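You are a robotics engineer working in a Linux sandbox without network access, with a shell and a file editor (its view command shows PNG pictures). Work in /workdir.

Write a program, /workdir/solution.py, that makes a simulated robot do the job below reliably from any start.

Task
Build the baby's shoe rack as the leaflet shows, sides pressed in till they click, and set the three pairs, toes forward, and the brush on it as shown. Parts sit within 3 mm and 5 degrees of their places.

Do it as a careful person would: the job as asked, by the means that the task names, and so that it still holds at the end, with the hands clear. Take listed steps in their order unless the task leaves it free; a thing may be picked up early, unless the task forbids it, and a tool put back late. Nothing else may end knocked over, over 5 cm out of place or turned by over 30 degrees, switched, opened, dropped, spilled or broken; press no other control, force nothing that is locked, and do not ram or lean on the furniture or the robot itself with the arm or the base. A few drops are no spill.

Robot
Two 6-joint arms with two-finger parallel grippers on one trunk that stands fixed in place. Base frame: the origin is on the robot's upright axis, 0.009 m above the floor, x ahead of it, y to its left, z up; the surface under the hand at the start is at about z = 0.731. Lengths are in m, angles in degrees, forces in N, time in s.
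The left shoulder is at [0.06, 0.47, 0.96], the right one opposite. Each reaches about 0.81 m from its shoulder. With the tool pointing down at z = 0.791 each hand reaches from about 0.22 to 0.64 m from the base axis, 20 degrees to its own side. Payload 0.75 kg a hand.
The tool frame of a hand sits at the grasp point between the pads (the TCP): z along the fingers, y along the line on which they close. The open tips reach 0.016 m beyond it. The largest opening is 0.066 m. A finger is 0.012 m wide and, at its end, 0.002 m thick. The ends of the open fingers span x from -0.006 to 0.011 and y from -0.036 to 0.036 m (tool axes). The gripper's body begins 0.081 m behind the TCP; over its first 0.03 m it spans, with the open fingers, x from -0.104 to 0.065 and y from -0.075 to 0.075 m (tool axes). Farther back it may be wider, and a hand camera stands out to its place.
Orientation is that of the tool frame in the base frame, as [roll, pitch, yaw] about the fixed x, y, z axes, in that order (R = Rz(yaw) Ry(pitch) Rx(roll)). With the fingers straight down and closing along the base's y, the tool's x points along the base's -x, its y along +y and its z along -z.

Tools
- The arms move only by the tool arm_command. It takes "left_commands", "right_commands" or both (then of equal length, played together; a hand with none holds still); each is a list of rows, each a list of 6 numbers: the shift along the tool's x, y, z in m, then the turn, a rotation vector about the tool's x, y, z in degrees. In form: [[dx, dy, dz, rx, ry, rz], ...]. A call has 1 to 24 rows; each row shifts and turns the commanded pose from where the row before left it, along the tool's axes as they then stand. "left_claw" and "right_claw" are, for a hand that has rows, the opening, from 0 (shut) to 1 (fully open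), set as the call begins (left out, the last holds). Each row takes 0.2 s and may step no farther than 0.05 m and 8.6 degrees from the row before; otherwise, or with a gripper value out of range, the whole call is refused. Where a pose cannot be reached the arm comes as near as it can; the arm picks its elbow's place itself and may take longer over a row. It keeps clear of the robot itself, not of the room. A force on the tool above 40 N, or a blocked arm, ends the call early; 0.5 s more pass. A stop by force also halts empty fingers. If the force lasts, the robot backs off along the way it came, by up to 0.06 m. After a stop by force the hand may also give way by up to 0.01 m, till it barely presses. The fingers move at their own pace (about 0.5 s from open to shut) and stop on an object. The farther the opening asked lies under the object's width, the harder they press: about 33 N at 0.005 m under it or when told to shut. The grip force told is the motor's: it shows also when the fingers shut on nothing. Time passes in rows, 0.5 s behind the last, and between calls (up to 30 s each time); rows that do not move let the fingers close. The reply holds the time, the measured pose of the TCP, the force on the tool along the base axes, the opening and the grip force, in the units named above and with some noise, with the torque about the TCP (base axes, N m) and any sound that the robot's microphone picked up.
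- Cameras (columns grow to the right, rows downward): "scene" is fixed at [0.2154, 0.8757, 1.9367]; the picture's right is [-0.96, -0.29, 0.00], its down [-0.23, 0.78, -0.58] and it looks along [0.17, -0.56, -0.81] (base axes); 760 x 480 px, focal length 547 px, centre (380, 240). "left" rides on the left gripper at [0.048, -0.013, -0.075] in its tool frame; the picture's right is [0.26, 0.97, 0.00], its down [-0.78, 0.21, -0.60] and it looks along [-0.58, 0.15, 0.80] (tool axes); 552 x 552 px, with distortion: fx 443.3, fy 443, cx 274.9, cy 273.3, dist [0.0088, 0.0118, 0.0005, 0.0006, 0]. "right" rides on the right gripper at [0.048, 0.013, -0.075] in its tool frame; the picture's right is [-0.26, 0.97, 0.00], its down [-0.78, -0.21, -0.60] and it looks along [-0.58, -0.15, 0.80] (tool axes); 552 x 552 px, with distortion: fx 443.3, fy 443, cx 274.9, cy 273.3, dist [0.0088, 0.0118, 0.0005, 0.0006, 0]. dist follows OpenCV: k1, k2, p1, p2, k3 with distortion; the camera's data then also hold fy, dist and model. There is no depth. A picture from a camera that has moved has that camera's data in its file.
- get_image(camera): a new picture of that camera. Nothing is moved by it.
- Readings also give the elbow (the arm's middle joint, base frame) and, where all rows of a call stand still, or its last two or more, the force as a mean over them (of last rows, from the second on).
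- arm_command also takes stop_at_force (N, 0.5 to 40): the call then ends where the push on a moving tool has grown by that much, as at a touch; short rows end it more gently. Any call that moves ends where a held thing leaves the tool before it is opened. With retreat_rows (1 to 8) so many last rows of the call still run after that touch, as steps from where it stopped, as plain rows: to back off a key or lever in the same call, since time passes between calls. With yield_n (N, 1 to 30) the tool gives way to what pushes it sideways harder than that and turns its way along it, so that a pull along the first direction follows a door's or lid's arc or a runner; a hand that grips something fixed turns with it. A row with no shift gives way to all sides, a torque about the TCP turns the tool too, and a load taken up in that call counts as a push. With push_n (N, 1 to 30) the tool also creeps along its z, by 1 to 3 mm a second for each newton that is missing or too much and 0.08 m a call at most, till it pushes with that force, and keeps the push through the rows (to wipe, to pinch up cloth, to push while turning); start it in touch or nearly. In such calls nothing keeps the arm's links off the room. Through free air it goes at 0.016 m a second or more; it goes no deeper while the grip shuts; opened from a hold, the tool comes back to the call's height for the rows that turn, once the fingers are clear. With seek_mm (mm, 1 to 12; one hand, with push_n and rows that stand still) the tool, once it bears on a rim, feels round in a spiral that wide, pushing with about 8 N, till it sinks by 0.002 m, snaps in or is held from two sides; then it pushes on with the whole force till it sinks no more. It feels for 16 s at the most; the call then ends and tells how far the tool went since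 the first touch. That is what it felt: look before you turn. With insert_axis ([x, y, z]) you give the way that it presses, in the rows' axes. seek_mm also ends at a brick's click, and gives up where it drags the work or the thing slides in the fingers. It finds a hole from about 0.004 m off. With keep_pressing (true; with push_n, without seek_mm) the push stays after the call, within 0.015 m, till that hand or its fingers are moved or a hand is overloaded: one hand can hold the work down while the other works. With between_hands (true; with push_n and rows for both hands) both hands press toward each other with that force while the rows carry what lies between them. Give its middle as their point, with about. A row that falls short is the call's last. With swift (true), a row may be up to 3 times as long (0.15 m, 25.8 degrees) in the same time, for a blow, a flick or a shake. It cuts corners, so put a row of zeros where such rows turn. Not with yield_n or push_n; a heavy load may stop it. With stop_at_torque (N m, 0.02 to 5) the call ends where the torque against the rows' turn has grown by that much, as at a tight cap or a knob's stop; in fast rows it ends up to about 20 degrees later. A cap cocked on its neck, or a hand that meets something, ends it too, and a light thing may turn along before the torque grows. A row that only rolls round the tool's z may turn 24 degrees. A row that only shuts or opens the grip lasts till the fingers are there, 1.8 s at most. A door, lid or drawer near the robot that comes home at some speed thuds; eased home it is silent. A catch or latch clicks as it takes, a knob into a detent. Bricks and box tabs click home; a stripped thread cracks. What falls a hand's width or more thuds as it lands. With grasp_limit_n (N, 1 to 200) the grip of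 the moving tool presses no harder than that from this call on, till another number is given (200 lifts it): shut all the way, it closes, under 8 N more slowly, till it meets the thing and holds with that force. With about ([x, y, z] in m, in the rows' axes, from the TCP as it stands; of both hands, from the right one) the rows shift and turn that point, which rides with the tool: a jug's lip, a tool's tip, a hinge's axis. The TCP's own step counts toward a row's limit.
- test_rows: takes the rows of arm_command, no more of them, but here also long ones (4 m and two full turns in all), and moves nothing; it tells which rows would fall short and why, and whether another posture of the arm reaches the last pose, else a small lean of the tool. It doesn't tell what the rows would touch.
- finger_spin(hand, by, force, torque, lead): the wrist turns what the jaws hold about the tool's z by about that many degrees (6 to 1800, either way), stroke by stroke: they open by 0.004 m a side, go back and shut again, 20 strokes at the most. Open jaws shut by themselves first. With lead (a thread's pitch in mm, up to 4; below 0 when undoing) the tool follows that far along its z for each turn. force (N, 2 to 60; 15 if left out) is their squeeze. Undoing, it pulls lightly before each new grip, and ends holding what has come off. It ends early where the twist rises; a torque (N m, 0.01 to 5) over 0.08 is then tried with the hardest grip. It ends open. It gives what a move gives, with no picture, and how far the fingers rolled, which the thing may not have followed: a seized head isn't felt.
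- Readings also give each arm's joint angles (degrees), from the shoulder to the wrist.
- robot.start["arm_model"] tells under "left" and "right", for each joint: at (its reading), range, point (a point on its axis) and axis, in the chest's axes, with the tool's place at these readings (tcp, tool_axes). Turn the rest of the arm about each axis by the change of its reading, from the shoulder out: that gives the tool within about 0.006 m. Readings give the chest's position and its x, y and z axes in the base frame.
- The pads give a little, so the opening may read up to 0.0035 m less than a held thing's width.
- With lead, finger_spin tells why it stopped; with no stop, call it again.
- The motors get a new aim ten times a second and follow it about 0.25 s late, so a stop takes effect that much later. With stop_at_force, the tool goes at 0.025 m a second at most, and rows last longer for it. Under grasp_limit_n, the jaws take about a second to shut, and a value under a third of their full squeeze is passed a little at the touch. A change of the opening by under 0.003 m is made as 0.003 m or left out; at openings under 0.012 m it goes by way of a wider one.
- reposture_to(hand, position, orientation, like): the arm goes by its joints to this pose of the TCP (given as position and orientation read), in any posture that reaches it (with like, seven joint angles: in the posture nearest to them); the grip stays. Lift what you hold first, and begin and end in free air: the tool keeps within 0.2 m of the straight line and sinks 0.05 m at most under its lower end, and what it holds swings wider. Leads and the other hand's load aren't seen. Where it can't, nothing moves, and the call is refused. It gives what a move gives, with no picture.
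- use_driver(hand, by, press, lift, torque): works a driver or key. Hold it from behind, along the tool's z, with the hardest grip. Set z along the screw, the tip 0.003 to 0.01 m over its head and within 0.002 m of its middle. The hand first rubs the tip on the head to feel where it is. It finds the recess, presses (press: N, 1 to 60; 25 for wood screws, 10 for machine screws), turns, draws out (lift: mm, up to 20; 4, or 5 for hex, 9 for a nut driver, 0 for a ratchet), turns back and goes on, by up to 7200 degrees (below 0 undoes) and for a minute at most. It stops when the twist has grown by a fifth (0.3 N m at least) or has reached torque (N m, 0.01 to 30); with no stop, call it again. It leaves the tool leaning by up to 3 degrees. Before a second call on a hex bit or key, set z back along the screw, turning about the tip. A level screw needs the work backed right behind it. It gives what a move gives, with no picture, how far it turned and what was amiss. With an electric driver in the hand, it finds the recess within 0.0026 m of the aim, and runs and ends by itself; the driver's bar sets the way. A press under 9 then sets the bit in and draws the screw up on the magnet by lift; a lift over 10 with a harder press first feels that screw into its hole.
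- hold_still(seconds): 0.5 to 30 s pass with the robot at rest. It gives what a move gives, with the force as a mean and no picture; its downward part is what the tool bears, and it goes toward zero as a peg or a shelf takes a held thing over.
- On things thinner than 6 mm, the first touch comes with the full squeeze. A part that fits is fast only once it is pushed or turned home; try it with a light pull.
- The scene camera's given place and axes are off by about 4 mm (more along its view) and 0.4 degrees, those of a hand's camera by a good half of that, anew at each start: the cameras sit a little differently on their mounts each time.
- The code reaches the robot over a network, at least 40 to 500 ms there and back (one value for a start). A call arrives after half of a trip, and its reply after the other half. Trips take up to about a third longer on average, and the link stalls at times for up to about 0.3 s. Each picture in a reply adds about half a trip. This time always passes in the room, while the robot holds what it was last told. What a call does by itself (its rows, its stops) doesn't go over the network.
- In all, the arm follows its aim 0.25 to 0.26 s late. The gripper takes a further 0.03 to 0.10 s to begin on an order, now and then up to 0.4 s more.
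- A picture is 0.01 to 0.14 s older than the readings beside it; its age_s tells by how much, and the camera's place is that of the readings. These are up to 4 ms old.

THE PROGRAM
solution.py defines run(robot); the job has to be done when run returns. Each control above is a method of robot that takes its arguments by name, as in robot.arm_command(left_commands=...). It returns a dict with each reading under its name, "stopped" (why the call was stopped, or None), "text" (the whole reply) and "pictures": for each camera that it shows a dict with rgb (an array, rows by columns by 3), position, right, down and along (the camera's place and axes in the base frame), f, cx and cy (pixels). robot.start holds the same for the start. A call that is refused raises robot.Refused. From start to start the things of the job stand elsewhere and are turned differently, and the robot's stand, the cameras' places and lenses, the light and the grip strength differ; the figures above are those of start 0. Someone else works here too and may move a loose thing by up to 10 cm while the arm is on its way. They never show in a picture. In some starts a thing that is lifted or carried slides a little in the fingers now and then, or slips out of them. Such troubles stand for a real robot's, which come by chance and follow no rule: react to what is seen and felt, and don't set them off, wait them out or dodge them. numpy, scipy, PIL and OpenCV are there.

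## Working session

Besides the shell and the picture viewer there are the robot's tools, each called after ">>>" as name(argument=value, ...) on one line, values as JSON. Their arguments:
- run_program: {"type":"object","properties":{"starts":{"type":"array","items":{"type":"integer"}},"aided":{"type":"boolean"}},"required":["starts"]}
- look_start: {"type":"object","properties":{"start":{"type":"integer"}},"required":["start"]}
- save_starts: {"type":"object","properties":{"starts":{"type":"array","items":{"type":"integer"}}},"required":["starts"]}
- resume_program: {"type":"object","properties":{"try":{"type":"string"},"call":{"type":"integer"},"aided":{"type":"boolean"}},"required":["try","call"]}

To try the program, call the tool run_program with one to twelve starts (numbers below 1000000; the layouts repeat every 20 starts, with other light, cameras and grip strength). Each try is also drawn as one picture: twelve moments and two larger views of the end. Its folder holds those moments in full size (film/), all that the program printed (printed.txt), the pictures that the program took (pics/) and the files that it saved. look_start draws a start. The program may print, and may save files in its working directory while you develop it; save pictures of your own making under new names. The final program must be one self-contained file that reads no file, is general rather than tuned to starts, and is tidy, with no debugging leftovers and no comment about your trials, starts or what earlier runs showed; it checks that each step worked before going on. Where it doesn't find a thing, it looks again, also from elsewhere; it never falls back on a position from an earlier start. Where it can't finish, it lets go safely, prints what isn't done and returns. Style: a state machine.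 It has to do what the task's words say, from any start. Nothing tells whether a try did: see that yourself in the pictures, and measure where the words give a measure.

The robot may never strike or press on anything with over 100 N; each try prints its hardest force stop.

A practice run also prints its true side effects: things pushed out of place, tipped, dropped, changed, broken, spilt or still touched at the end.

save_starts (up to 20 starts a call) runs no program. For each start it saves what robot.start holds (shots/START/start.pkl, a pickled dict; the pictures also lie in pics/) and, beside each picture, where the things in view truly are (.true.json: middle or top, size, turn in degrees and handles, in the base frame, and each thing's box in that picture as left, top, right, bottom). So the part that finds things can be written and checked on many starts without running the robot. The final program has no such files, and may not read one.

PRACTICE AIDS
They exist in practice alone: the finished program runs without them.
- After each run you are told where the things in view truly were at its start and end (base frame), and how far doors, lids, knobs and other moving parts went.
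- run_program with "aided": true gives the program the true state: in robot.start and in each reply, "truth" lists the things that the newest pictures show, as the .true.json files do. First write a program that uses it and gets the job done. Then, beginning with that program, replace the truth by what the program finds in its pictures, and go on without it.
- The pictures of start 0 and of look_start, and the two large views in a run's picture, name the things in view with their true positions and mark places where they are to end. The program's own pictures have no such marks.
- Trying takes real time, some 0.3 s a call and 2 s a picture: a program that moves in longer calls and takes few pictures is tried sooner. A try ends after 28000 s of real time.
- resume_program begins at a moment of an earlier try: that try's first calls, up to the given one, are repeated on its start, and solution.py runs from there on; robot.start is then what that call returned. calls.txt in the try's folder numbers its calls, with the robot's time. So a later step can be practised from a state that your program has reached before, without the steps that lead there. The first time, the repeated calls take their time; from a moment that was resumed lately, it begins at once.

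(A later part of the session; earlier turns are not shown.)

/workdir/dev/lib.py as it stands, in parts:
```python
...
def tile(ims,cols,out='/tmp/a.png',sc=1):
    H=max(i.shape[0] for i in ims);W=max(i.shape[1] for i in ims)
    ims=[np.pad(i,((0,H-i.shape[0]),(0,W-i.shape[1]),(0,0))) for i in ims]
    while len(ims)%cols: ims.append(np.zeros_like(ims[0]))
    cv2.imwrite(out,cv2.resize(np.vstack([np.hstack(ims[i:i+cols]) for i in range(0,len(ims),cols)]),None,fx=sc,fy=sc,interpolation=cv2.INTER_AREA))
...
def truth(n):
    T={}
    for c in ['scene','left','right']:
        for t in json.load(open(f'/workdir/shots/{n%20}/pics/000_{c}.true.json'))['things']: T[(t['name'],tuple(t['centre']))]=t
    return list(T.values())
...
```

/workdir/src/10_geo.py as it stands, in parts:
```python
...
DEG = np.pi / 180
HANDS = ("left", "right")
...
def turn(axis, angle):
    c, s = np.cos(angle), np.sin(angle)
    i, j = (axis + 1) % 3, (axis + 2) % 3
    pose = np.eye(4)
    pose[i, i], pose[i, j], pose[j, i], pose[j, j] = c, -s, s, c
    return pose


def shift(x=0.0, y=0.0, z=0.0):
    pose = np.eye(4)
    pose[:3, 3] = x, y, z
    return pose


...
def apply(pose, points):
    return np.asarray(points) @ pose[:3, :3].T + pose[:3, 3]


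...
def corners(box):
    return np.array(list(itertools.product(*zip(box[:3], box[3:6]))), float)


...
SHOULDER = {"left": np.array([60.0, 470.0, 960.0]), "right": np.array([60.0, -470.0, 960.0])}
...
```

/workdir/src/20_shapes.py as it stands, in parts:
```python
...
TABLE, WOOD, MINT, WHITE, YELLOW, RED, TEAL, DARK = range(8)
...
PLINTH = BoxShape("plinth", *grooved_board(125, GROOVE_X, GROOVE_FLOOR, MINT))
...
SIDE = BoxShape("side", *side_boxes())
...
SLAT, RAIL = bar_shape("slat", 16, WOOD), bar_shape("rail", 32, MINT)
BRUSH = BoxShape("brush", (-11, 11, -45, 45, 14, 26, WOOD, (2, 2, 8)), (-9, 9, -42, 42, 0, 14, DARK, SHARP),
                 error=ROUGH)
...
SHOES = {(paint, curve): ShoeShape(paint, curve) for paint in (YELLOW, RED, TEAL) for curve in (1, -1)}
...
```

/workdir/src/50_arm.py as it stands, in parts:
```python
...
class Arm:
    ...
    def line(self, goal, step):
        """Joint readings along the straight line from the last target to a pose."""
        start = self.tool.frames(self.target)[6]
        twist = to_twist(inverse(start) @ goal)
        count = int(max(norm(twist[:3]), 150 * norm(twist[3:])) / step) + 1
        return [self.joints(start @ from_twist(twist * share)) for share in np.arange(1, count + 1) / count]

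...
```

```bash
cd /workdir && cat dev/harness.py dev/run_dev.py dev/mk.sh dev/n.sh dev/lib.py dev/q1.py dev/p1.py dev/m1.py dev/tr.py; ls runs/025_start114 | head -30
```

```text
# ---- development harness
import pickle, time, traceback, os, re
np.set_printoptions(suppress=True, linewidth=200, precision=2)
def fmt(x): return np.r_[x[:3], np.degrees(x[3:])].round(2)
class Recorder:
    def __init__(s, robot):
        s.robot, s.start, s.Refused, s.log, s.base, s.t = robot, robot.start, robot.Refused, [], 0, 0
    def __getattr__(s, name):
        def call(**k):
            r = getattr(s.robot, name)(**k); s.t = r.get('t', s.t)
            s.log.append((name, k, {**r, 'pictures': {c: {a: b for a, b in p.items() if a != 'rgb'} for c, p in r['pictures'].items()}}))
            extra = {a: b for a, b in r.items() if not a.startswith(('left_', 'right_', 'chest', 'left joints', 'right joints')) and a not in ('t', 'text', 'pictures', 'truth') and b}
            if extra: note('EXTRA', extra)
            return r
        return call
REC = [None]
def note(*a):
    r = REC[0]
    if r: open('notes.txt', 'a').write(f'[{r.base + len(r.log)}] ' + re.sub(' +', ' ', ' '.join(f'{x:.2f}' if isinstance(x, float) else str(x).replace('\n', '') for x in a)) + '\n')
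    else: print(*a)
def wrap(cls, name, after):
    f = getattr(cls, name)
    def g(*a, **k):
        r = f(*a, **k); after(r, *a, **k); return r
    setattr(cls, name, g)
def _obs(view, room, camera, *a, **k):
    im = np.uint8(view.rgb[:, :, ::-1] * (0.75 + 0.25 * view.clear[..., None])).copy(); s = ''
    for p, f in view.fits.items():
        if f:
            if f.count > 5: s += f' {p.shape.name[:2]}{room.parts.index(p)}{"" if f.good else "!"}:{f.share:.2f}/{f.count:.0f}/{f.surprise:.1f}'
            for q, h in zip(f.edges.pixel, f.hit): cv2.circle(im, (int(q[0] + .5), int(q[1] + .5)), 1, (255, 0, 0) if h else (0, 0, 255), -1)
    note('  view', camera.name[0], s)
    if REC[0]: cv2.imwrite(f'v{REC[0].base + len(REC[0].log):04d}.jpg', im, [1, 88])
wrap(Room, 'observe', _obs)
View.__getstate__ = lambda s: {**s.__dict__, 'rgb': np.uint8(s.rgb), 'chances': None, 'fits': {}} if PICKLING else s.__dict__
PICKLING = False
class Pick(pickle.Pickler):
    def persistent_id(s, o):
        if isinstance(o, Recorder): return 'robot'
        if isinstance(o, Slot): return [f'STEPS[{i}][{j}]' for i, s in enumerate(STEPS) for j, q in enumerate(s) if q is o][0]
        if isinstance(o, ShoeShape): return f'SHOES[{o.paint},{o.curve}]'
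        if isinstance(o, BoxShape): return ([k for k, v in globals().items() if v is o] + ['PLINTH'])[0]
        if isinstance(o, type) and globals().get(o.__name__) is o and o.__name__ != 'Rotation': return o.__name__
def save_job(job, name):
    global PICKLING
    PICKLING = True
    with open(name, 'wb') as f: Pick(f).dump(job)
    PICKLING = False
def load_job(name, robot):
    class U(pickle.Unpickler):
        def persistent_load(s, k): return robot if k == 'robot' else eval(k)
    return U(open(name, 'rb')).load()
def gdesc(g):
    t = g.tool; return f'lean{np.degrees(np.arctan2(t[2, 0], -t[2, 2])):.0f} roll{np.degrees(np.arcsin(t[2, 1])):.0f} at{apply(t, FINGERTIP).round()}'
def fake_table(R):
    P = R.plinth.pose if R.plinth.pose[0, 1] > 0 else R.plinth.pose @ turn(2, np.pi); p = apply(inverse(P), np.dstack([MAP, 0 * MAP[..., 0]]))
    R.table = np.float32(np.maximum(0, np.min([p[..., 1] + 165, 500 - p[..., 1], 620 - np.abs(p[..., 0])], 0)))
def upgrade(job):
    R = job.room
    for k, v in dict(moves=0, troubles=0, searches=0).items(): job.__dict__.setdefault(k, v)
    for k, v in dict(pieces=R.parts[3:], clicked=False).items(): R.__dict__.setdefault(k, v)
    for p in R.parts:
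        for k, v in dict(redos=0, misses=0, failed_grasps=[], home=p.pose[:3, 3]).items(): p.__dict__.setdefault(k, v)
    for a in R.arms:
        for k, v in dict(synced=True, grasp=None).items(): a.__dict__.setdefault(k, v)
        if not hasattr(a, 'glimpse'): a.glimpse = Frame(R.belief, None, np.eye(4), np.zeros(6)); a.commanded = links(a.aim)[6]; a.bias = np.zeros(6); a.lessons = 0
    job.troubles = 0; job.comeback = 'choose'
    if not hasattr(R, 'table'): fake_table(R)
    R.rack = PLINTH
    if len(R.built()) > 1: R.fill(R.built()[1].slot, R.built()[1])
_home = Arm.home_in
def _h(arm, *a, **k):
    n = len(REC[0].log); m = _home(arm, *a, **k); note('  home', len(REC[0].log) - n, float(norm(m * [1, 1, .4]).max()), 'q2', round(np.degrees(arm.tool.q[2]))); return m
Arm.home_in = _h
def run(robot):
    rec = REC[0] = Recorder(robot)
    try:
        if RESUME:
            job, state = load_job('/workdir/runs/' + RESUME, rec), "choose"
            rec.base = int(RESUME[-8:-4]); upgrade(job)
        else: job, state = Job(rec), "start"
        n = 0
        while state:
            if state == "choose":
                save_job(job, f'job{rec.base + len(rec.log):04d}.pkl'); n += 1
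                if n > MOVES: break
            last = state
            try: state = getattr(job, state)()
            except Trouble as t:
                note('TROUBLE', state, t); state = job.after_trouble(state)
                if job.troubles >= 10: state = None
            if last == 'choose' and state in ('pick', 'carry'):
                m = job.move; g = m.take.grasp
                note('==', state, f't={rec.t:.0f} cpu={time.process_time():.0f}', m.part.shape.name, job.room.parts.index(m.part), m.take.arm.hand, gdesc(g), 'cost', m.cost, 'from', m.part.pose[:3, 3].round(), 'SLOT' if m.slot else 'to', (m.goal if m.slot else m.leave.pose)[:3, 3].round())
            elif state in ('survey', 'seat', 'review', 'unload'): note('==', state, f't={rec.t:.0f}')
        print('placed', sum(bool(p.slot) for p in job.room.pieces), 'moves', job.moves, 'troubles', job.troubles)
        save_job(job, 'end.pkl'); rec.get_image(camera='scene')
    except Exception: print(traceback.format_exc()[-200:]); note(traceback.format_exc()[-900:])
    finally:
        pickle.dump(rec.log, open('log.pkl', 'wb'))
#!/bin/bash
# mk.sh MOVES [RESUME] [runner]
cd /workdir; (cat src/*.py dev/harness.py; echo "MOVES=${1:-99}; RESUME='$2'"; cat dev/${3:-run_dev}.py) > solution.py; python3 -c "import solution"; date
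#!/bin/bash
# n.sh RUN [a b [width]] : compact notes, or all notes between two calls
f=$(ls -d /workdir/runs/$1)/notes.txt
if [ -z "$2" ]; then grep "==\|TROUBLE\|PLACED\|LEFT\|missing" $f | sed -E 's/ t=[0-9]+ cpu=[0-9]+//; s/== pick //; s/\. / /g; s/\.\]/]/g; s/\[ /[/g; s/(PLACED|LEFT) [a-z]+ \[(\S+ \S+ \S+) .*/\1 \2/' | awk '/PLACED|LEFT/{sub(/^\[[0-9]+\]/,"");printf " ->%s",$0;next}{printf "\n%s",$0}END{print ""}'
else awk -v a=$2 -v b=$3 '{n=substr($1,2)+0; if(n>=a&&n<=b)print}' $f | grep -v "^\S*  rack" | cut -c1-${4:-170}; fi
import glob,pickle,time,sys
for f in sorted(glob.glob('/workdir/src/*.py'))+['/workdir/dev/harness.py']: exec(compile(open(f).read(),f,'exec'))
np.set_printoptions(suppress=True,linewidth=170,precision=3)
def fmt(x): return np.r_[x[:3],np.degrees(x[3:])].round(2)
def campose(p):
    M=shift(*np.array(p['position'])*1000);M[:3,:3]=Rotation.from_matrix(np.array([p['right'],p['down'],p['along']]).T).as_matrix();return M
def toolpose(r,h):
    M=shift(*np.array(r[h+'_position'])*1000);M[:3,:3]=Rotation.from_euler('xyz',r[h+'_orientation'],degrees=True).as_matrix();return M
def drawfit(im,f,sc=1):
    for p,h in zip(f.edges.pixel,f.hit): cv2.circle(im,(int((p[0]+.5)*sc),int((p[1]+.5)*sc)),1,(255,0,0) if h else (0,0,255),-1)
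def tile(ims,cols,out='/tmp/a.png',sc=1):
    H=max(i.shape[0] for i in ims);W=max(i.shape[1] for i in ims)
    ims=[np.pad(i,((0,H-i.shape[0]),(0,W-i.shape[1]),(0,0))) for i in ims]
    while len(ims)%cols: ims.append(np.zeros_like(ims[0]))
    cv2.imwrite(out,cv2.resize(np.vstack([np.hstack(ims[i:i+cols]) for i in range(0,len(ims),cols)]),None,fx=sc,fy=sc,interpolation=cv2.INTER_AREA))
class Replay:
    class Refused(Exception): pass
    def __init__(s,run):
        import json
        s.d=f'/workdir/runs/{run}';s.L=pickle.load(open(s.d+'/log.pkl','rb'));s.i=0;fs=sorted(glob.glob(s.d+'/pics/*.png'),key=lambda f:int(f.split('/')[-1].split('_')[0]))[3:];s.f={}
        for i,(n,k,r) in enumerate(s.L):
            if r['pictures']: s.f[i]=fs.pop(0)
        s.start=pickle.load(open(s.d+'/start.pkl' if os.path.exists(s.d+'/start.pkl') else f'/workdir/shots/{run.split("start")[1]}/start.pkl','rb'))
    def __getattr__(s,name):
        def call(**k):
            n,kk,r=s.L[s.i];assert n==name,(s.i,n,name)
            r={**r,'pictures':{c:{**p,'rgb':cv2.imread(s.f[s.i])[:,:,::-1]} for c,p in r['pictures'].items()}}
            s.i+=1;return r
        return call
import json
def truth(n):
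    T={}
    for c in ['scene','left','right']:
        for t in json.load(open(f'/workdir/shots/{n%20}/pics/000_{c}.true.json'))['things']: T[(t['name'],tuple(t['centre']))]=t
    return list(T.values())
def mosaic(R,views,z=0,cell=2.5,parts=True):
    P=np.stack(np.broadcast_arrays(np.arange(1050,100,-cell)[:,None],np.arange(800,-750,-cell)[None],float(z)),-1);tot=0;W=1e-12
    for v in views:
        p=apply(inverse(v.pose),P);px=v.pixels(p);w=(sample(v.clear,px,cv2.INTER_NEAREST)*(p[...,2]>50)*(300*v.pose[2,3]/np.square(p).sum(2))**6)[...,None];tot=tot+w*sample(v.rgb,px);W=W+w
    im=np.uint8(tot/W)[:,:,::-1].copy();f=lambda q:np.int32(np.c_[(800-q[:,1])/cell,(1050-q[:,0])/cell])
    for p in R.parts:
        if p.known and parts: cv2.polylines(im,[cv2.convexHull(f(apply(p.pose,corners(p.shape.bounds))))],True,(255,0,255))
    for x in range(200,1001,100):
        for y in range(-700,801,100): cv2.circle(im,tuple(f(apply(R.base.pose,[[x,y,0]]))[0].tolist()),1,(0,255,255) if y else (0,0,255),-1)
    return im
from lib import *
def pics(run,base):
    d=f'/workdir/runs/{run}';L=pickle.load(open(d+'/log.pkl','rb'));fs=sorted(glob.glob(d+'/pics/*.png'),key=lambda f:int(f.split('/')[-1].split('_')[0]));I=[i for i,(n,k,r) in enumerate(L) if r['pictures']];fs=fs[-len(I):]
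    return {i+base+1:(L[i][2],f) for i,f in zip(I,fs)},{i+base+1:l[2] for i,l in enumerate(L)}
def view_at(R,P,A,n):
    r,f=P[n];(c,p),=r['pictures'].items();k=max(k for k in A if k<n and 'left_position' in A[k] and k not in P)
    for a in R.arms: a.read(A[k])
    R.robot=Record(get_image=lambda camera:{'pictures':{c:{**p,'rgb':cv2.imread(f)[:,:,::-1]}}})
    cam=R.arms[c=='right'].camera if c!='scene' else R.scene
    return R.shoot(cam)
if __name__=='__main__':
    P,A=pics('019_start6',399)
    for job,ns,h,lean in ((800,(815,821,825),0,0),(858,(871,),0,0),(907,(922,),0,0),(747,(764,771,775),1,20)):
        R=load_job(f'/workdir/runs/019_start6/job{job:04d}.pkl',None).room;part=R.parts[16];arm=R.arms[h];arm.read(A[ns[0]-2]);part.attach(arm.tool);part.blur(spread(2,2,2,2,2,2))
        for n in ns:
            v=view_at(R,P,A,n);pose,J=part.relative(v.camera.frame);out=[]
            for sx in (.76,.8,.84,.88,.92,.96,1):
              for sz in (1,1.05):
                S=copy.copy(part.shape);S.grid=S.grid*[sx,1,sz];S.strap=S.strap*[sx,1,sz]
                f=fit_shape(v,S,pose,J@R.belief.cov@J.T,R.bodies(v,part));out.append((round(f.quality,2),round(f.share,2),sx,sz,fmt(f.twist).tolist()))
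            print(n,arm.gap,*sorted(out)[::-1][:2])
from lib import *
def truth_room(n):
    st=pickle.load(open(f'/workdir/shots/{n}/start.pkl','rb'));tr=truth(n);R=Room(Record(start=st,get_image=lambda camera:st));R.base.nominal=shift(z=-tr[0]['foot_top_z'][0]*1e3)
    v=R.shoot(R.scene)
    for t in tr:
        nm=[k for k in('plinth','slat','rail','brush','shoe','side') if k in t['name']][0];c=[p for p in R.parts if p.shape.name==nm and not p.known]
        if nm!='side' and c: c[0].settle(None,shift(*np.array(t['centre'][:2])*1e3)@turn(2,(t['yaw']+180*(nm=='shoe'))*DEG),LYING)
    R.match(v,R.plinth);R.discover_leaflet(v);fake_table(R)
    O=Obstacles(R.solids());R.holder.settle(None,max((shift(*R.plinth.pose[:3,3]+[x,y,0])@turn(2,a*DEG) for x in range(-60,61,15) for y in range(-230,-180,10) for a in range(-104,-73,3)),key=lambda P:O.distance(apply(P,skin(HOLDER))).min()),LYING)
    for side, x in zip(R.parts[3:5], (-HOLDER_X, HOLDER_X)): side.settle(R.holder, shift(x, 0, HOLDER_FLOOR), LYING)
    R.pieces=[p for p in R.pieces if p.known or p.settle(None,shift(450,560),LYING) or 1]
    return R
def simulate(R):
    s=''
    for k in range(40):
        filled=[p.slot for p in R.pieces]
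        slots = next(filter(None, ([slot for slot in step if slot not in filled] for step in STEPS)), None)
        if not slots: return s+f' DONE {k}'
        m=next(filter(None, moves_toward(R, slots)), None)
        if not m: return s+f' FAIL {slots[0].shape.name}'
        g=gdesc(m.take.grasp).split()
        if not m.slot or m.cost>4 or g[1] not in('roll0','roll-0'): s+=f' {m.part.shape.name[:2]}{R.parts.index(m.part)}{m.take.arm.hand[0].upper()}{g[0][4:]}/{g[1][4:]}({m.cost:.0f})'+('' if m.slot else f'>z{m.leave.pose[2,3]:.0f}')
        else: s+='.'
        m.part.settle(None,m.leave.pose,LYING);m.part.slot=m.slot
    return s+' LOOP'
if __name__=='__main__':
  for n in map(int,sys.argv[1:]):
    R=truth_room(n);t=time.time();print(f'{n} L{int(R.leaflet.known)}:',simulate(R),round(time.time()-t),'s',flush=True)
# kinematic mock: whole job without physics or vision
from p1 import *
import lib
G=lib.__dict__
class Mock:
    class Refused(Exception): pass
    def __init__(s,R):
        s.R=R;s.start=R.robot.start;s.cmd={a.hand:links(a.tool.q)[6] for a in R.arms};s.q={a.hand:a.tool.q for a in R.arms};s.gap={h:66 for h in HANDS};s.t=0;s.n=0;s.rng=np.random.default_rng(0);s.worst=[]
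    def reply(s):
        r=dict(stopped=None,text='',t=s.t);s.n+=1
        for h in HANDS:
            P=shift(*SHOULDER[h])@links(s.q[h]+SAG*gravity_torque(links(s.q[h])))[6]
            r.update({h+'_position':P[:3,3]/1e3,h+'_orientation':Rotation.from_matrix(P[:3,:3]).as_euler('xyz',degrees=True),h+'_finger_gap':s.gap[h]/1e3,h+'_contact_force':[0,0,0]})
        if any(f.name=='press' for f in traceback.extract_stack(limit=8)): r['heard']='snap'
        return r
    def go(s,h):
        qa=solve_joints(s.cmd[h]@from_twist(s.rng.normal(0,1,6)*spread(.2,.2,.2,.08,.08,.08)))
        if qa is None: print('  UNREACHABLE');return
        s.q[h]=np.clip(s.q[h],qa-FRICTION,qa+FRICTION);a=s.R.arms[h=='right'];q=s.q[h]+SAG*gravity_torque(links(s.q[h]))
        c=clearance(a,q,s.gap[h],s.O)
        if min(c)<-1.5: s.worst.append((round(float(min(c)),1),'FB'[int(np.argmin(c))],[f.name for f in traceback.extract_stack()][2:-5]))
    def reposture_to(s,hand,position,orientation,like):
        M=shift(*np.array(position)*1e3-SHOULDER[hand]);M[:3,:3]=Rotation.from_euler('xyz',orientation,degrees=True).as_matrix();s.cmd[hand]=M;s.O=s.R.obstacles();s.go(hand);return s.reply()
    def arm_command(s,**k):
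        h='left' if 'left_commands' in k else 'right';a=s.R.arms[h=='right'];s.O=s.R.obstacles([a.held])
        if h+'_claw' in k: s.gap[h]=max(66*k[h+'_claw'],a.grasp.width-1 if a.held else 0)
        for row in np.array(k[h+'_commands']):
            assert norm(row[:3])<.05 and norm(row[3:])<8.6
            s.cmd[h]=s.cmd[h]@from_twist(row*spread(1e3,1e3,1e3,1,1,1));s.t+=.2
            if norm(row)>1e-6: s.go(h)
        s.t+=.9;return s.reply()
def observe(R,camera):
    view=copy.copy(camera.view);view.follow_camera();R.hide_robot(view);view.fits={p:None for p in R.parts};R.robot.t+=.6;R.robot.n+=1
    for p in {R.plinth,R.job.move.part if R.job.move else R.plinth,*[q for q in R.pieces if q.scatter(R.plinth)>.9 and q.slot]}:
        pose=p.relative(camera.frame)[0]
        if view.shows(apply(pose,corners(p.shape.bounds))) and plainness(expected_edges(view,p.shape,pose,R.bodies(view,[p]))).sum()>18:
            R.belief.cov[:]=foresee(R,view,[p]).cov;view.fits[p]=Record(good=True,absent=False)
    return view
Room.observe=observe;Arm.home_in=lib._home;G['note']=lambda *a:None
for n in map(int,sys.argv[1:]):
    R=truth_room(n);job=Job(R.robot);job.room=R;R.job=job;M=R.robot=Mock(R);R.belief.cov*=.003;t=time.time()
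    for a in R.arms: a.reposture(a.rest)
    state='choose';out=[]
    while state:
        try: state=getattr(job,state)()
        except Trouble as e: out.append(f'{state} {job.move.part.shape.name}: {e}');state=job.after_trouble(state) if job.troubles<6 else None
        if M.worst: out.append((job.move.part.shape.name,min(M.worst)));M.worst=[]
    print(n,'placed',sum(bool(p.slot) for p in R.pieces),'moves',job.moves,'t',round(M.t),'calls',M.n,'cpu',round(time.time()-t),*out,sep=' ',flush=True)
import pickle,sys,glob,numpy as np
# tr.py RUN name [a-b]: changes of the true poses
d=glob.glob(f'/workdir/runs/{sys.argv[1]}')[0];L=pickle.load(open(d+'/log.pkl','rb'));base=0 if L[0][0]=='reposture_to' else int(sorted(glob.glob(d+'/job[0-9]*.pkl'))[0][-8:-4])
a,b=map(int,sys.argv[3].split('-')) if len(sys.argv)>3 else (0,1e9);seen=[];tol=float(sys.argv[4]) if len(sys.argv)>4 else 1.5
for i,(n,k,r) in enumerate(L,base+1):
    T=r.get('truth') or []
    for t in (T['things'] if isinstance(T,dict) else T) if n=='get_image' else []:
        if any(s in t['name'] for s in sys.argv[2].split(',')):
            v=np.r_[np.array(t['centre'])*1e3,t.get('yaw',0),t.get('tilt',0)]
            if not any(nm==t['name'] and np.abs(v-u).max()<tol for nm,u in seen):
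                seen.append((t['name'],v))
                if a<=i<=b: print(f'[{i}]',t['name'].split()[-1],*v.round().astype(int),end='; ')
print()
calls.txt
end.pkl
film
film.png
job0062.pkl
job0089.pkl
job0155.pkl
job0221.pkl
job0259.pkl
job0340.pkl
job0392.pkl
job0431.pkl
job0469.pkl
job0499.pkl
job0553.pkl
job0608.pkl
job0645.pkl
job0674.pkl
job0710.pkl
job0737.pkl
job0792.pkl
job0828.pkl
job0856.pkl
job0908.pkl
job0919.pkl
job0947.pkl
job1000.pkl
job1004.pkl
job1014.pkl
job1052.pkl
```

View /workdir/start0/pics/000_scene.png

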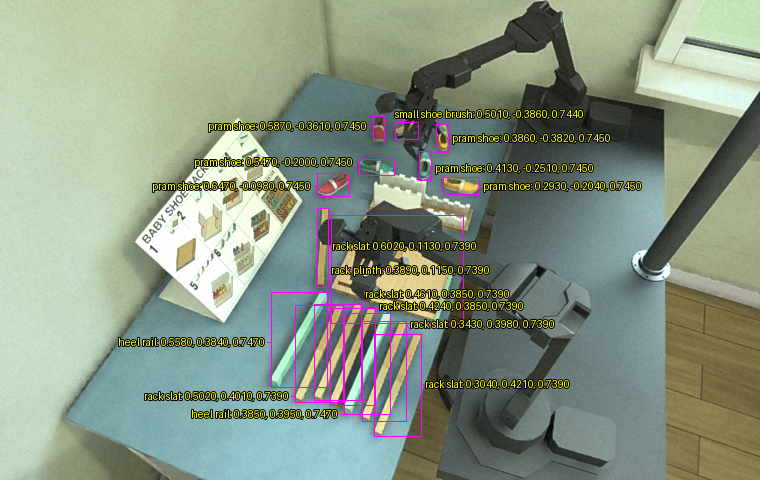

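```bash
cd /workdir/dev && ./n.sh 025_start112 | cut -c1-150; ./n.sh 025_start116 | tail -22 | cut -c1-150
```

```text
[41] == survey t=101
[57] missing []
[57] side 3 right lean-0 roll0 at[0 34 72] cost 3.50 from [398 -140 5] to [376 15 16] -> LEFT 0.43 1.13 0.04
[84] side 3 left lean-0 roll0 at[0 34 72] cost 0.01 from [375 16 16] SLOT [-105 0 5] -> PLACED -0.01 -0.25 0.59
[126] side 4 right lean-0 roll0 at[0 34 72] cost 0.03 from [396 -191 5] SLOT [105 0 5] -> PLACED -0.16 0.06 1.12
[165] slat 6 left lean-0 roll0 at[0 0 7] cost 0.00 from [392 324 0] SLOT [0 -110 29] -> PLACED -0.36 0.75 -0.84
[208] slat 7 left lean10 roll0 at[0 0 7] cost 0.38 from [436 339 0] SLOT [0 84 84]
[282] TROUBLE insert the slat doesn't go into its place
[283] == carry slat 7 left lean11 roll2 at[0 -0 7] cost 0.36 from [461 23 114] SLOT [0 84 84] -> PLACED 0.03 -0.2 0.04
[306] slat 5 left lean-0 roll0 at[0 0 7] cost 0.00 from [498 338 0] SLOT [0 -78 29] -> PLACED 0.16 0.19 0.05
[344] slat 10 left lean10 roll8 at[0 0 6] cost 0.75 from [292 322 0] SLOT [0 52 84]
[348] TROUBLE pick the slat isn't where it was
[348] slat 10 left lean10 roll-8 at[0 0 6] cost 0.75 from [293 322 0] SLOT [0 52 84]
[360] TROUBLE pick the fingers don't get round the slat
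[361] slat 9 left lean20 roll0 at[30 0 7] cost 2.00 from [590 113 0] SLOT [-0 52 84] -> PLACED 0.3 -0.33 -1
[401] slat 10 left lean-0 roll8 at[0 0 6] cost 1.91 from [267 326 0] SLOT [0 20 84] -> LEFT 0 0 0
[446] == survey t=802
[452] missing [10]
[452] == survey t=815
[459] missing [10]
[459] == survey t=830
[487] missing [10]
[487] == survey t=893
[492] missing [10]
[492] == survey t=909
[498] missing [10]
[498] == survey t=918
[530] missing [10]
[530] == unload t=998
[766] missing []
[766] shoe 14 right lean-10 roll0 at[0 12 11] cost 0.69 from [289 -483 0] SLOT [74 -76 45] -> PLACED -0.64 -0.19 -0.1
[807] shoe 17 right lean10 roll0 at[0 12 11] cost 6.26 from [510 -373 -1] to [489 -73 100] -> LEFT 1.66 1.47 0.03
[834] shoe 17 left lean40 roll0 at[0 12 11] cost 1.85 from [489 -75 100] SLOT [-74 53 100] -> PLACED -1.28 -0.52 -0.12
[878] shoe 18 right lean20 roll0 at[0 12 11] cost 6.36 from [358 -365 -1] to [490 -56 100] -> LEFT -1.06 0.16 -0
[908] shoe 18 left lean-30 roll0 at[0 12 11] cost 1.53 from [491 -55 100] SLOT [-26 54 100]
[1061] TROUBLE insert the shoe doesn't go into its place
[1062] == carry shoe 18 left lean-29 roll-1 at[0 8 10] cost 0.58 from [498 29 128] SLOT [-26 54 100]
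[1198] TROUBLE insert the shoe doesn't go into its place
[1199] == carry shoe 18 left lean-29 roll-1 at[0 8 11] cost 0.10 from [496 30 127] SLOT [-26 53 100]
[1340] TROUBLE insert the shoe doesn't go into its place
[1342] == carry shoe 18 left lean-28 roll-1 at[1 11 13] cost 0.00 from [497 29 189] SLOT [-26 53 100] -> LEFT 0.11 -3.35 -0.13
[1451] shoe 18 left lean20 roll0 at[0 12 11] cost 0.52 from [499 28 100] SLOT [-26 53 100]
[1607] TROUBLE insert the shoe doesn't go into its place
[1609] == carry shoe 18 left lean21 roll-1 at[1 9 14] cost 0.01 from [493 30 188] SLOT [-26 54 100]
[1749] TROUBLE insert the shoe doesn't go into its place
[1751] == carry shoe 18 left lean24 roll-1 at[1 9 14] cost 0.00 from [494 30 188] SLOT [-26 54 100]
[1889] TROUBLE insert the shoe doesn't go into its place
[1890] == carry shoe 18 left lean25 roll-0 at[1 9 14] cost 0.00 from [497 33 128] SLOT [-26 54 100]
[2027] TROUBLE insert the shoe doesn't go into its place
[2028] == carry shoe 18 left lean26 roll0 at[1 9 14] cost 0.00 from [501 40 128] SLOT [-26 54 100]
[2163] TROUBLE insert the shoe doesn't go into its place
```

```bash
cd /workdir/dev && cat > l2.py <<'E'
from lib import *
ims=[]
for n in range(20):
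    im=np.full((330,520,3),255,np.uint8);f=lambda q:np.int32(np.c_[(650-q[:,1])/2.5,(850-q[:,0])/2.5])
    for h in HANDS:
        for r in (595,700): cv2.circle(im,tuple(f(SHOULDER[h][None])[0].tolist()),int(r/2.5),(220,220,220))
    cv2.line(im,(0,int((850-171)/2.5)),(520,int((850-171)/2.5)),(0,0,0))
    for t in truth(n):
        nm=[k for k in('plinth','slat','rail','brush','shoe','side') if k in t['name']][0]
        S=dict(plinth=PLINTH,slat=SLAT,rail=RAIL,brush=BRUSH,shoe=SHOES[RED,1],side=SIDE)[nm]
        P=shift(*np.array(t['centre'][:2])*1e3)@turn(2,t['yaw']*DEG)
        cv2.polylines(im,[cv2.convexHull(f(apply(P,corners(S.bounds))))],True,dict(shoe=(0,0,255),brush=(0,0,0),rail=(0,160,0)).get(nm,(0,120,200)))
    cv2.putText(im,str(n),(5,25),0,.9,(0,0,0),2);ims.append(im[:290])
tile(ims,4,sc=.85)
E
python3 l2.py
```

```text
(no output)
```

View /tmp/a.png

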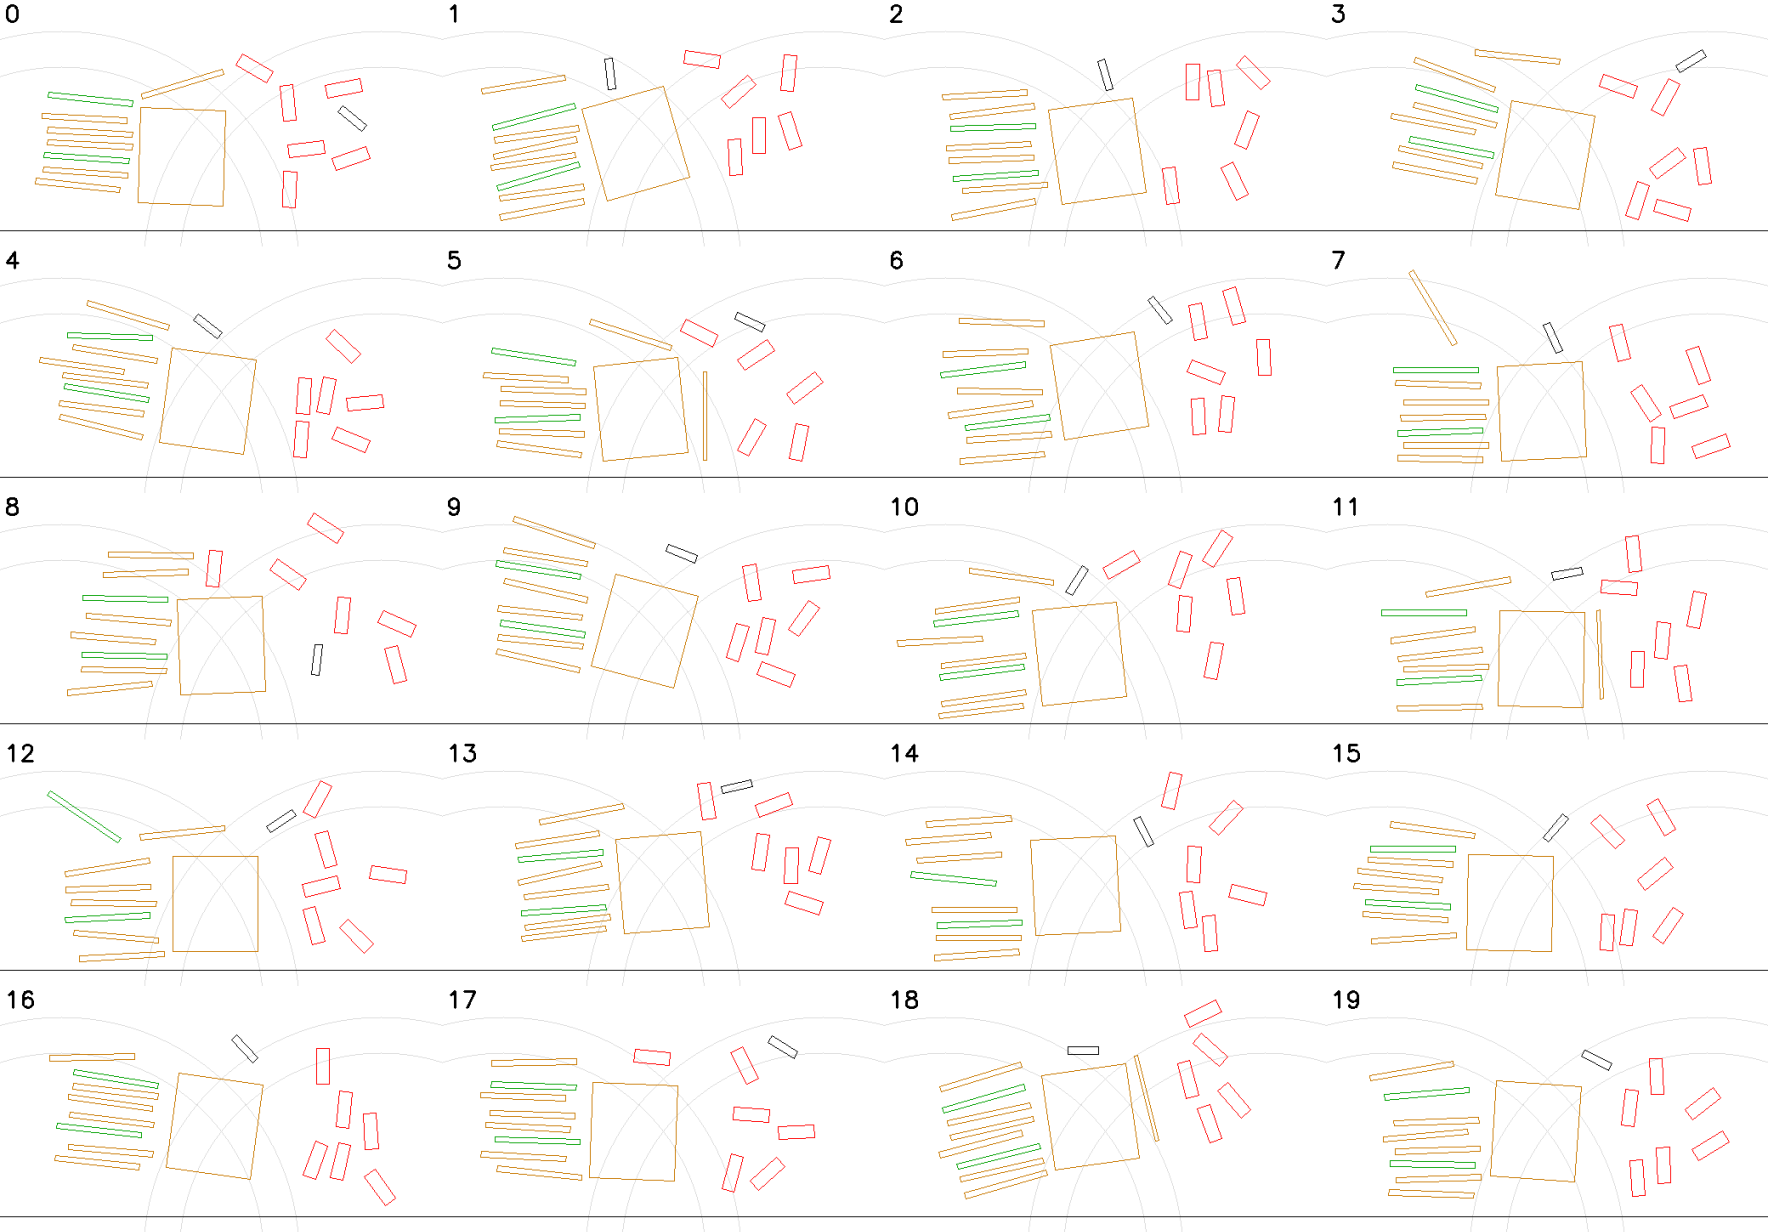

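```bash
cd /workdir/dev && ./n.sh 025_start112 215 283 130 | grep -v "home\|view" | head -40; echo; ./n.sh 025_start112 344 361 200; python3 tr.py 025_start112 slat 300-450 3
```

```text
[217] take hover miss [-0.01 0.55 0.2 ] at grasp [-1.14 -0.34 -0.33 -0.15 -0.08 -0.19] [ 0.47 -0.27 0.86]
[218] closed 15.20 of 16.00
[219] in hand [-1.21 -0.02 -0.12 -0.18 0.08 -0.15] 2.24 gap 15.20
[221] in hand [-1.29 -0.04 -0.03 -0.22 0.08 -0.14] 3.72 gap 15.20
[223] in hand [-1.3 -0.04 -0.04 -0.22 -0.01 -0.14] 3.93 gap 15.20
[229] inspected [-0.25 0.09 -0.24 -1.23 0.09 -0.06] 0.30
[234] in hand [-0.52 0.14 -0.46 -1.23 0.05 -0.09] 0.55 gap 15.20
[234] over 0.63
[239] lowered 6.38 [-0.99 -1.22 6.38 -0.33 0.31 0.01] [-1.41 1.84 11.46]
[247] in hand [-0.54 0.07 -0.28 -1.3 -0.22 -0.06] 0.56 gap 15.20
[247] over 0.71
[253] lowered 6.29 [-0.79 -0.91 6.29 -0.2 0.55 -0.07] [-3.92 4.62 12.72]
[262] in hand [-0.12 0.11 -0.21 -1.5 -0.54 -0.01] 0.54 gap 15.20
[262] over 0.50
[266] lowered 6.90 [-1.03 -0.67 6.9 0. 0.31 -0.11] [-0.3 0.5 9.57]
[274] in hand [-0.03 0.16 -0.23 -1.54 -0.77 0.02] 0.54 gap 15.20
[274] over 0.83
[279] lowered 5.50 [-0.4 -0.72 5.5 -0.04 0.48 0.04] [-2.73 4.21 9.71]
[282] TROUBLE insert the slat doesn't go into its place
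[283] == carry t=530 cpu=42 slat 7 left lean11 roll2 at[ 0. -0. 7.] cost 0.36 from [461. 23. 114.] SLOT [ 0. 84. 84.]

[344]  view l pl0:1.00/69/1.2 sl6:0.96/27/1.1 si4:0.97/94/1.1 si3:0.96/30/0.6 sl7:1.00/22/1.2 sh18:0.64/73/2.6 ho1:1.00/38/0.3 sh14:0.81/78/1.0 sh15:0.90/39/1.1 br19:1.00/20/0.8 sl5:0.92/31/1.3 sh13:0
[344] PLACED slat [ 0.16 0.19 0.05 -0.32 0.08 -0.01] 0.36
[344] == pick t=620 cpu=54 slat 10 left lean10 roll8 at[0. 0. 6.] cost 0.75 from [292. 322. 0.] SLOT [ 0. 52. 84.]
[346]  view l pl0:0.99/97/1.4 si3:0.98/103/0.7 si4:0.93/27/0.2 sl6:0.97/10/1.8 sl7:0.97/20/0.6 sl5:0.99/20/0.7 sl8:1.00/16/0.5 sl10:1.00/24/2.7 ra12:1.00/44/1.1 sl9:0.99/20/0.9
[348]  view l sl10!:0.50/36/2.2 ra12:1.00/30/2.3 sl8:0.98/29/1.1
[348] TROUBLE pick the slat isn't where it was
[348] == pick t=631 cpu=58 slat 10 left lean10 roll-8 at[0. 0. 6.] cost 0.75 from [293. 322. 0.] SLOT [ 0. 52. 84.]
[350]  view l sl8:1.00/25/1.0 ra12:0.98/48/0.7 sl10!:0.59/34/5.2 ra11:1.00/11/1.0
[352]  view l ra12:1.00/58/1.9 sl10:0.77/26/2.0 sl8:0.93/22/0.4
[354]  view l pl0:0.95/27/1.0 ra12:0.99/19/1.4 sl8:1.00/36/0.9 sl10!:0.72/22/3.2
[358]  home 2 0.59 q2 131
[359]  view l sl8:0.99/28/0.5 sl10:0.83/32/3.2
[360] take hover miss [ 0.23 0.32 -1.09] at grasp [ 2.1 14.37 -11.04 -0.23 -0.18 -0.15] [-3.53 1.88 33.05]
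[360] TROUBLE pick the fingers don't get round the slat
[361] == pick t=657 cpu=62 slat 9 left lean20 roll0 at[30. 0. 7.] cost 2.00 from [590. 113. 0.] SLOT [-0. 52. 84.]
[303] slat 451 16 830 -90 0; [319] slat 473 334 805 -81 0; [323] slat 287 16 831 89 0; [325] slat 289 16 804 89 1; [332] slat 289 16 794 89 0; [341] slat 289 17 775 90 0; [348] slat 249 368 746 -95 0; [375] slat 576 115 802 96 1; [377] slat 417 15 889 89 0; [379] slat 417 15 861 89 1; [389] slat 419 16 848 89 1; [398] slat 419 16 830 90 0; [416] slat 251 367 810 -94 11; [418] slat 386 65 894 -91 3; [420] slat 386 65 863 -90 3; [431] slat 387 67 849 -90 3; [441] slat 389 68 815 -88 26; 
```

```bash
cd /workdir/dev && ./n.sh 025_start116 908 990 170 | grep -v "home" | head -50; python3 tr.py 025_start116 shoe 860-1100 2
```

```text
[908]  view r sl10:0.85/8/0.7 sh16:0.94/65/0.9 sl9!:0.96/6/2.8 sl6:1.00/8/2.1 sh13:0.88/81/1.2 sh15:0.93/44/1.7 si3:0.97/9/0.8 ra11:1.00/12/0.8 ra12:1.00/13/0.5 sh14:0.78
[908] LEFT shoe [-1.06 0.16 -0. -0.04 -0.02 0.2 ] 0.70
[908] == pick t=1583 cpu=92 shoe 18 left lean-30 roll0 at[ 0. 12. 11.] cost 1.53 from [491. -55. 100.] SLOT [-26. 54. 100.]
[910]  view l si4:0.97/20/0.3 sh15:0.81/16/0.8 sh16:0.88/26/1.2 sh13:0.80/38/1.3 sl10:0.93/18/1.0 sl9:0.98/15/0.8 sl6:1.00/12/0.2 ra11:1.00/25/0.7 ra12:1.00/52/0.7 si3:0.
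[913]  view l sh18:0.77/44/2.3 sl6:0.94/24/2.3 ra11:0.94/31/1.6 si3:0.81/15/1.3
[921]  view l sl6:0.99/21/1.1 sl9:0.95/22/1.6 ra11:0.83/12/0.4 sh18:0.83/53/3.2 si3:0.78/12/2.6
[922] take hover miss [-3.73 -0.7 2.19] at grasp [ 3.12 -1.16 -2.28 0.39 -0.18 0.6 ] [ 0.62 -0.69 1.16]
[923] closed 28.60 of 28.50
[924]  view l sl9:0.91/22/1.7 sl6!:1.00/6/0.6 sl10:1.00/13/2.4 si3:0.78/8/0.5 sh18:0.82/50/1.7
[924] in hand [ 0.59 3.6 -0.24 0.09 -0.44 -0.28] 1.41 gap 28.60
[926]  view l sl6:1.00/15/1.9 ra11:1.00/16/2.1 si3:1.00/14/2.2 sh18:0.82/46/0.9
[926] in hand [ 0.74 3.78 -0.21 0.51 -0.93 -0.72] 1.61 gap 28.60
[928]  view l sl6:0.86/15/2.7 ra11:0.73/24/0.9 sh17:0.88/16/1.6 sh18:0.70/36/0.6
[928] in hand [ 0.78 3.48 -0.25 0.31 -0.97 -0.66] 1.59 gap 28.60
[930]  view l sl6:0.91/11/1.8 sh17!:0.53/13/0.7 sh18:0.73/36/0.5
[932]  view r ra11:0.99/38/1.7 sl6:0.97/16/1.9 sl9:1.00/18/0.9 sl10:1.00/20/0.6 ra12:1.00/14/0.9 si3:0.88/20/0.3 sh15:0.88/34/1.6 sh18!:0.61/40/1.1
[934]  view r si3:1.00/27/1.3 sl10:0.99/22/0.6 sl9:1.00/15/0.8 sl6:1.00/21/0.9 si4:1.00/12/0.4 ra11:1.00/20/0.2 sh17:0.91/32/3.4 sh18:0.84/30/1.4
[934] inspected [ 0.14 3.43 0.22 0.21 -0.52 -0.68] 1.12
[941]  view l sl6:1.00/8/0.5 sh17:0.82/11/1.6 sh18:0.76/39/0.5
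[942]  view r si3:1.00/27/0.5 sl10:0.99/23/0.5 sl9:1.00/9/0.6 sl6:1.00/20/0.5 si4:0.98/12/0.1 ra11:1.00/20/0.3 sh17:0.81/26/2.7 sh18:0.78/30/1.0
[942] in hand [-0.03 3.29 0.25 0.09 -0.37 -0.81] 0.94 gap 28.60
[942] over 2.21
[949]  view l sl9:1.00/8/0.5 sl6:1.00/8/0.5 sh17:0.85/14/1.8 sh18:0.76/38/0.5
[950]  view r si3:1.00/27/0.7 sl10:0.99/24/0.5 sl9:1.00/9/0.6 sl6:0.99/20/0.6 si4:0.98/12/0.1 ra11:1.00/18/0.3 sh17:0.92/26/2.3 sh18:0.82/32/1.2
[950] in hand [-0.14 3.46 0.33 -0.13 -0.1 -0.55] 0.84 gap 28.60
[950] over 2.10
[957]  view l sl6:1.00/8/0.3 sh17:0.85/13/1.7 sh18:0.73/38/0.4
[958]  view r si3:1.00/27/0.5 sl10:0.99/24/0.6 sl9:1.00/9/0.6 sl6:0.99/20/0.5 si4:1.00/12/0.0 ra11:1.00/19/0.2 sh17:0.89/26/2.2 sh18:0.88/31/0.8
[958] in hand [-0.2 3.53 0.31 -0.26 0.1 -0.45] 0.80 gap 28.60
[958] over 2.44
[963] lowered -0.47 [ 0.32 -1.96 -0.49 0.14 0.05 -0.3 ] [-0.18 -0.19 0.61]
[966]  view r si3:1.00/15/1.1 sh13:0.83/35/1.6 sh14:1.00/16/1.0 sh16:0.89/53/1.3 sl10:1.00/8/0.5 sl9:0.96/13/0.6 sl6:0.97/25/0.9 ra11:0.99/24/0.2 sh15:0.92/38/1.3 si4!:0.
[973]  view l sl6:1.00/8/0.5 sh17:0.84/12/1.6 sh18:0.71/39/0.6
[974]  view r si3:1.00/15/0.6 sh13:0.86/35/1.4 sh14:1.00/16/1.0 sh16:0.87/53/1.2 sl10:1.00/8/0.5 sl9:1.00/12/0.5 sl6:0.95/23/0.8 ra11:1.00/23/0.3 sh15:0.97/38/1.4 ra12:1.
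[974] in hand [-0.24 3.8 0.2 -0.56 0.14 -0.46] 0.84 gap 28.60
[974] over 1.46
[981]  view l sl6:1.00/8/0.8 sh17:0.84/12/1.4 sh18:0.75/38/0.7
[982]  view r si3:1.00/15/0.5 sh14:1.00/16/0.9 sh13:0.86/35/1.4 sh16:0.87/53/1.1 sl10:1.00/8/0.4 sl9:0.98/12/0.5 sl6:0.98/23/0.8 ra11:1.00/23/0.2 sh15:0.95/38/1.4 ra12:1.
[982] in hand [-0.23 3.76 0.12 -0.41 0.14 -0.46] 0.90 gap 28.60
[982] over 2.13
[989]  view l sl6:1.00/8/0.5 sh17:0.84/12/1.4 sh18:0.71/38/0.6
[990]  view r si3:1.00/15/0.5 sh14:1.00/16/0.8 sh13:0.83/35/1.4 sh16:0.87/53/1.1 sl10:1.00/7/0.4 sl9:1.00/12/0.4 sl6:0.99/23/0.8 ra11:1.00/23/0.2 sh15:0.97/38/1.4 ra12:0.
[990] in hand [-0.23 3.7 0.07 -0.25 0.14 -0.46] 0.93 gap 28.60
[990] over 2.15
[868] shoe 498 84 870 81 1; [877] shoe 499 85 852 81 0; [892] shoe 334 -351 812 -104 0; [897] shoe 478 -43 914 66 2; [901] shoe 478 -45 859 66 1; [907] shoe 480 -42 852 66 0; [926] shoe 479 -42 911 65 1; [928] shoe 493 43 911 82 0; [930] shoe 494 42 884 82 0; [941] shoe 492 40 871 82 0; [966] shoe 490 41 880 82 1; [981] shoe 491 39 872 82 2; [997] shoe 490 41 883 82 1; [1065] shoe 489 40 909 82 1; [1067] shoe 490 39 883 82 2; [1092] shoe 489 40 872 82 2; 
```

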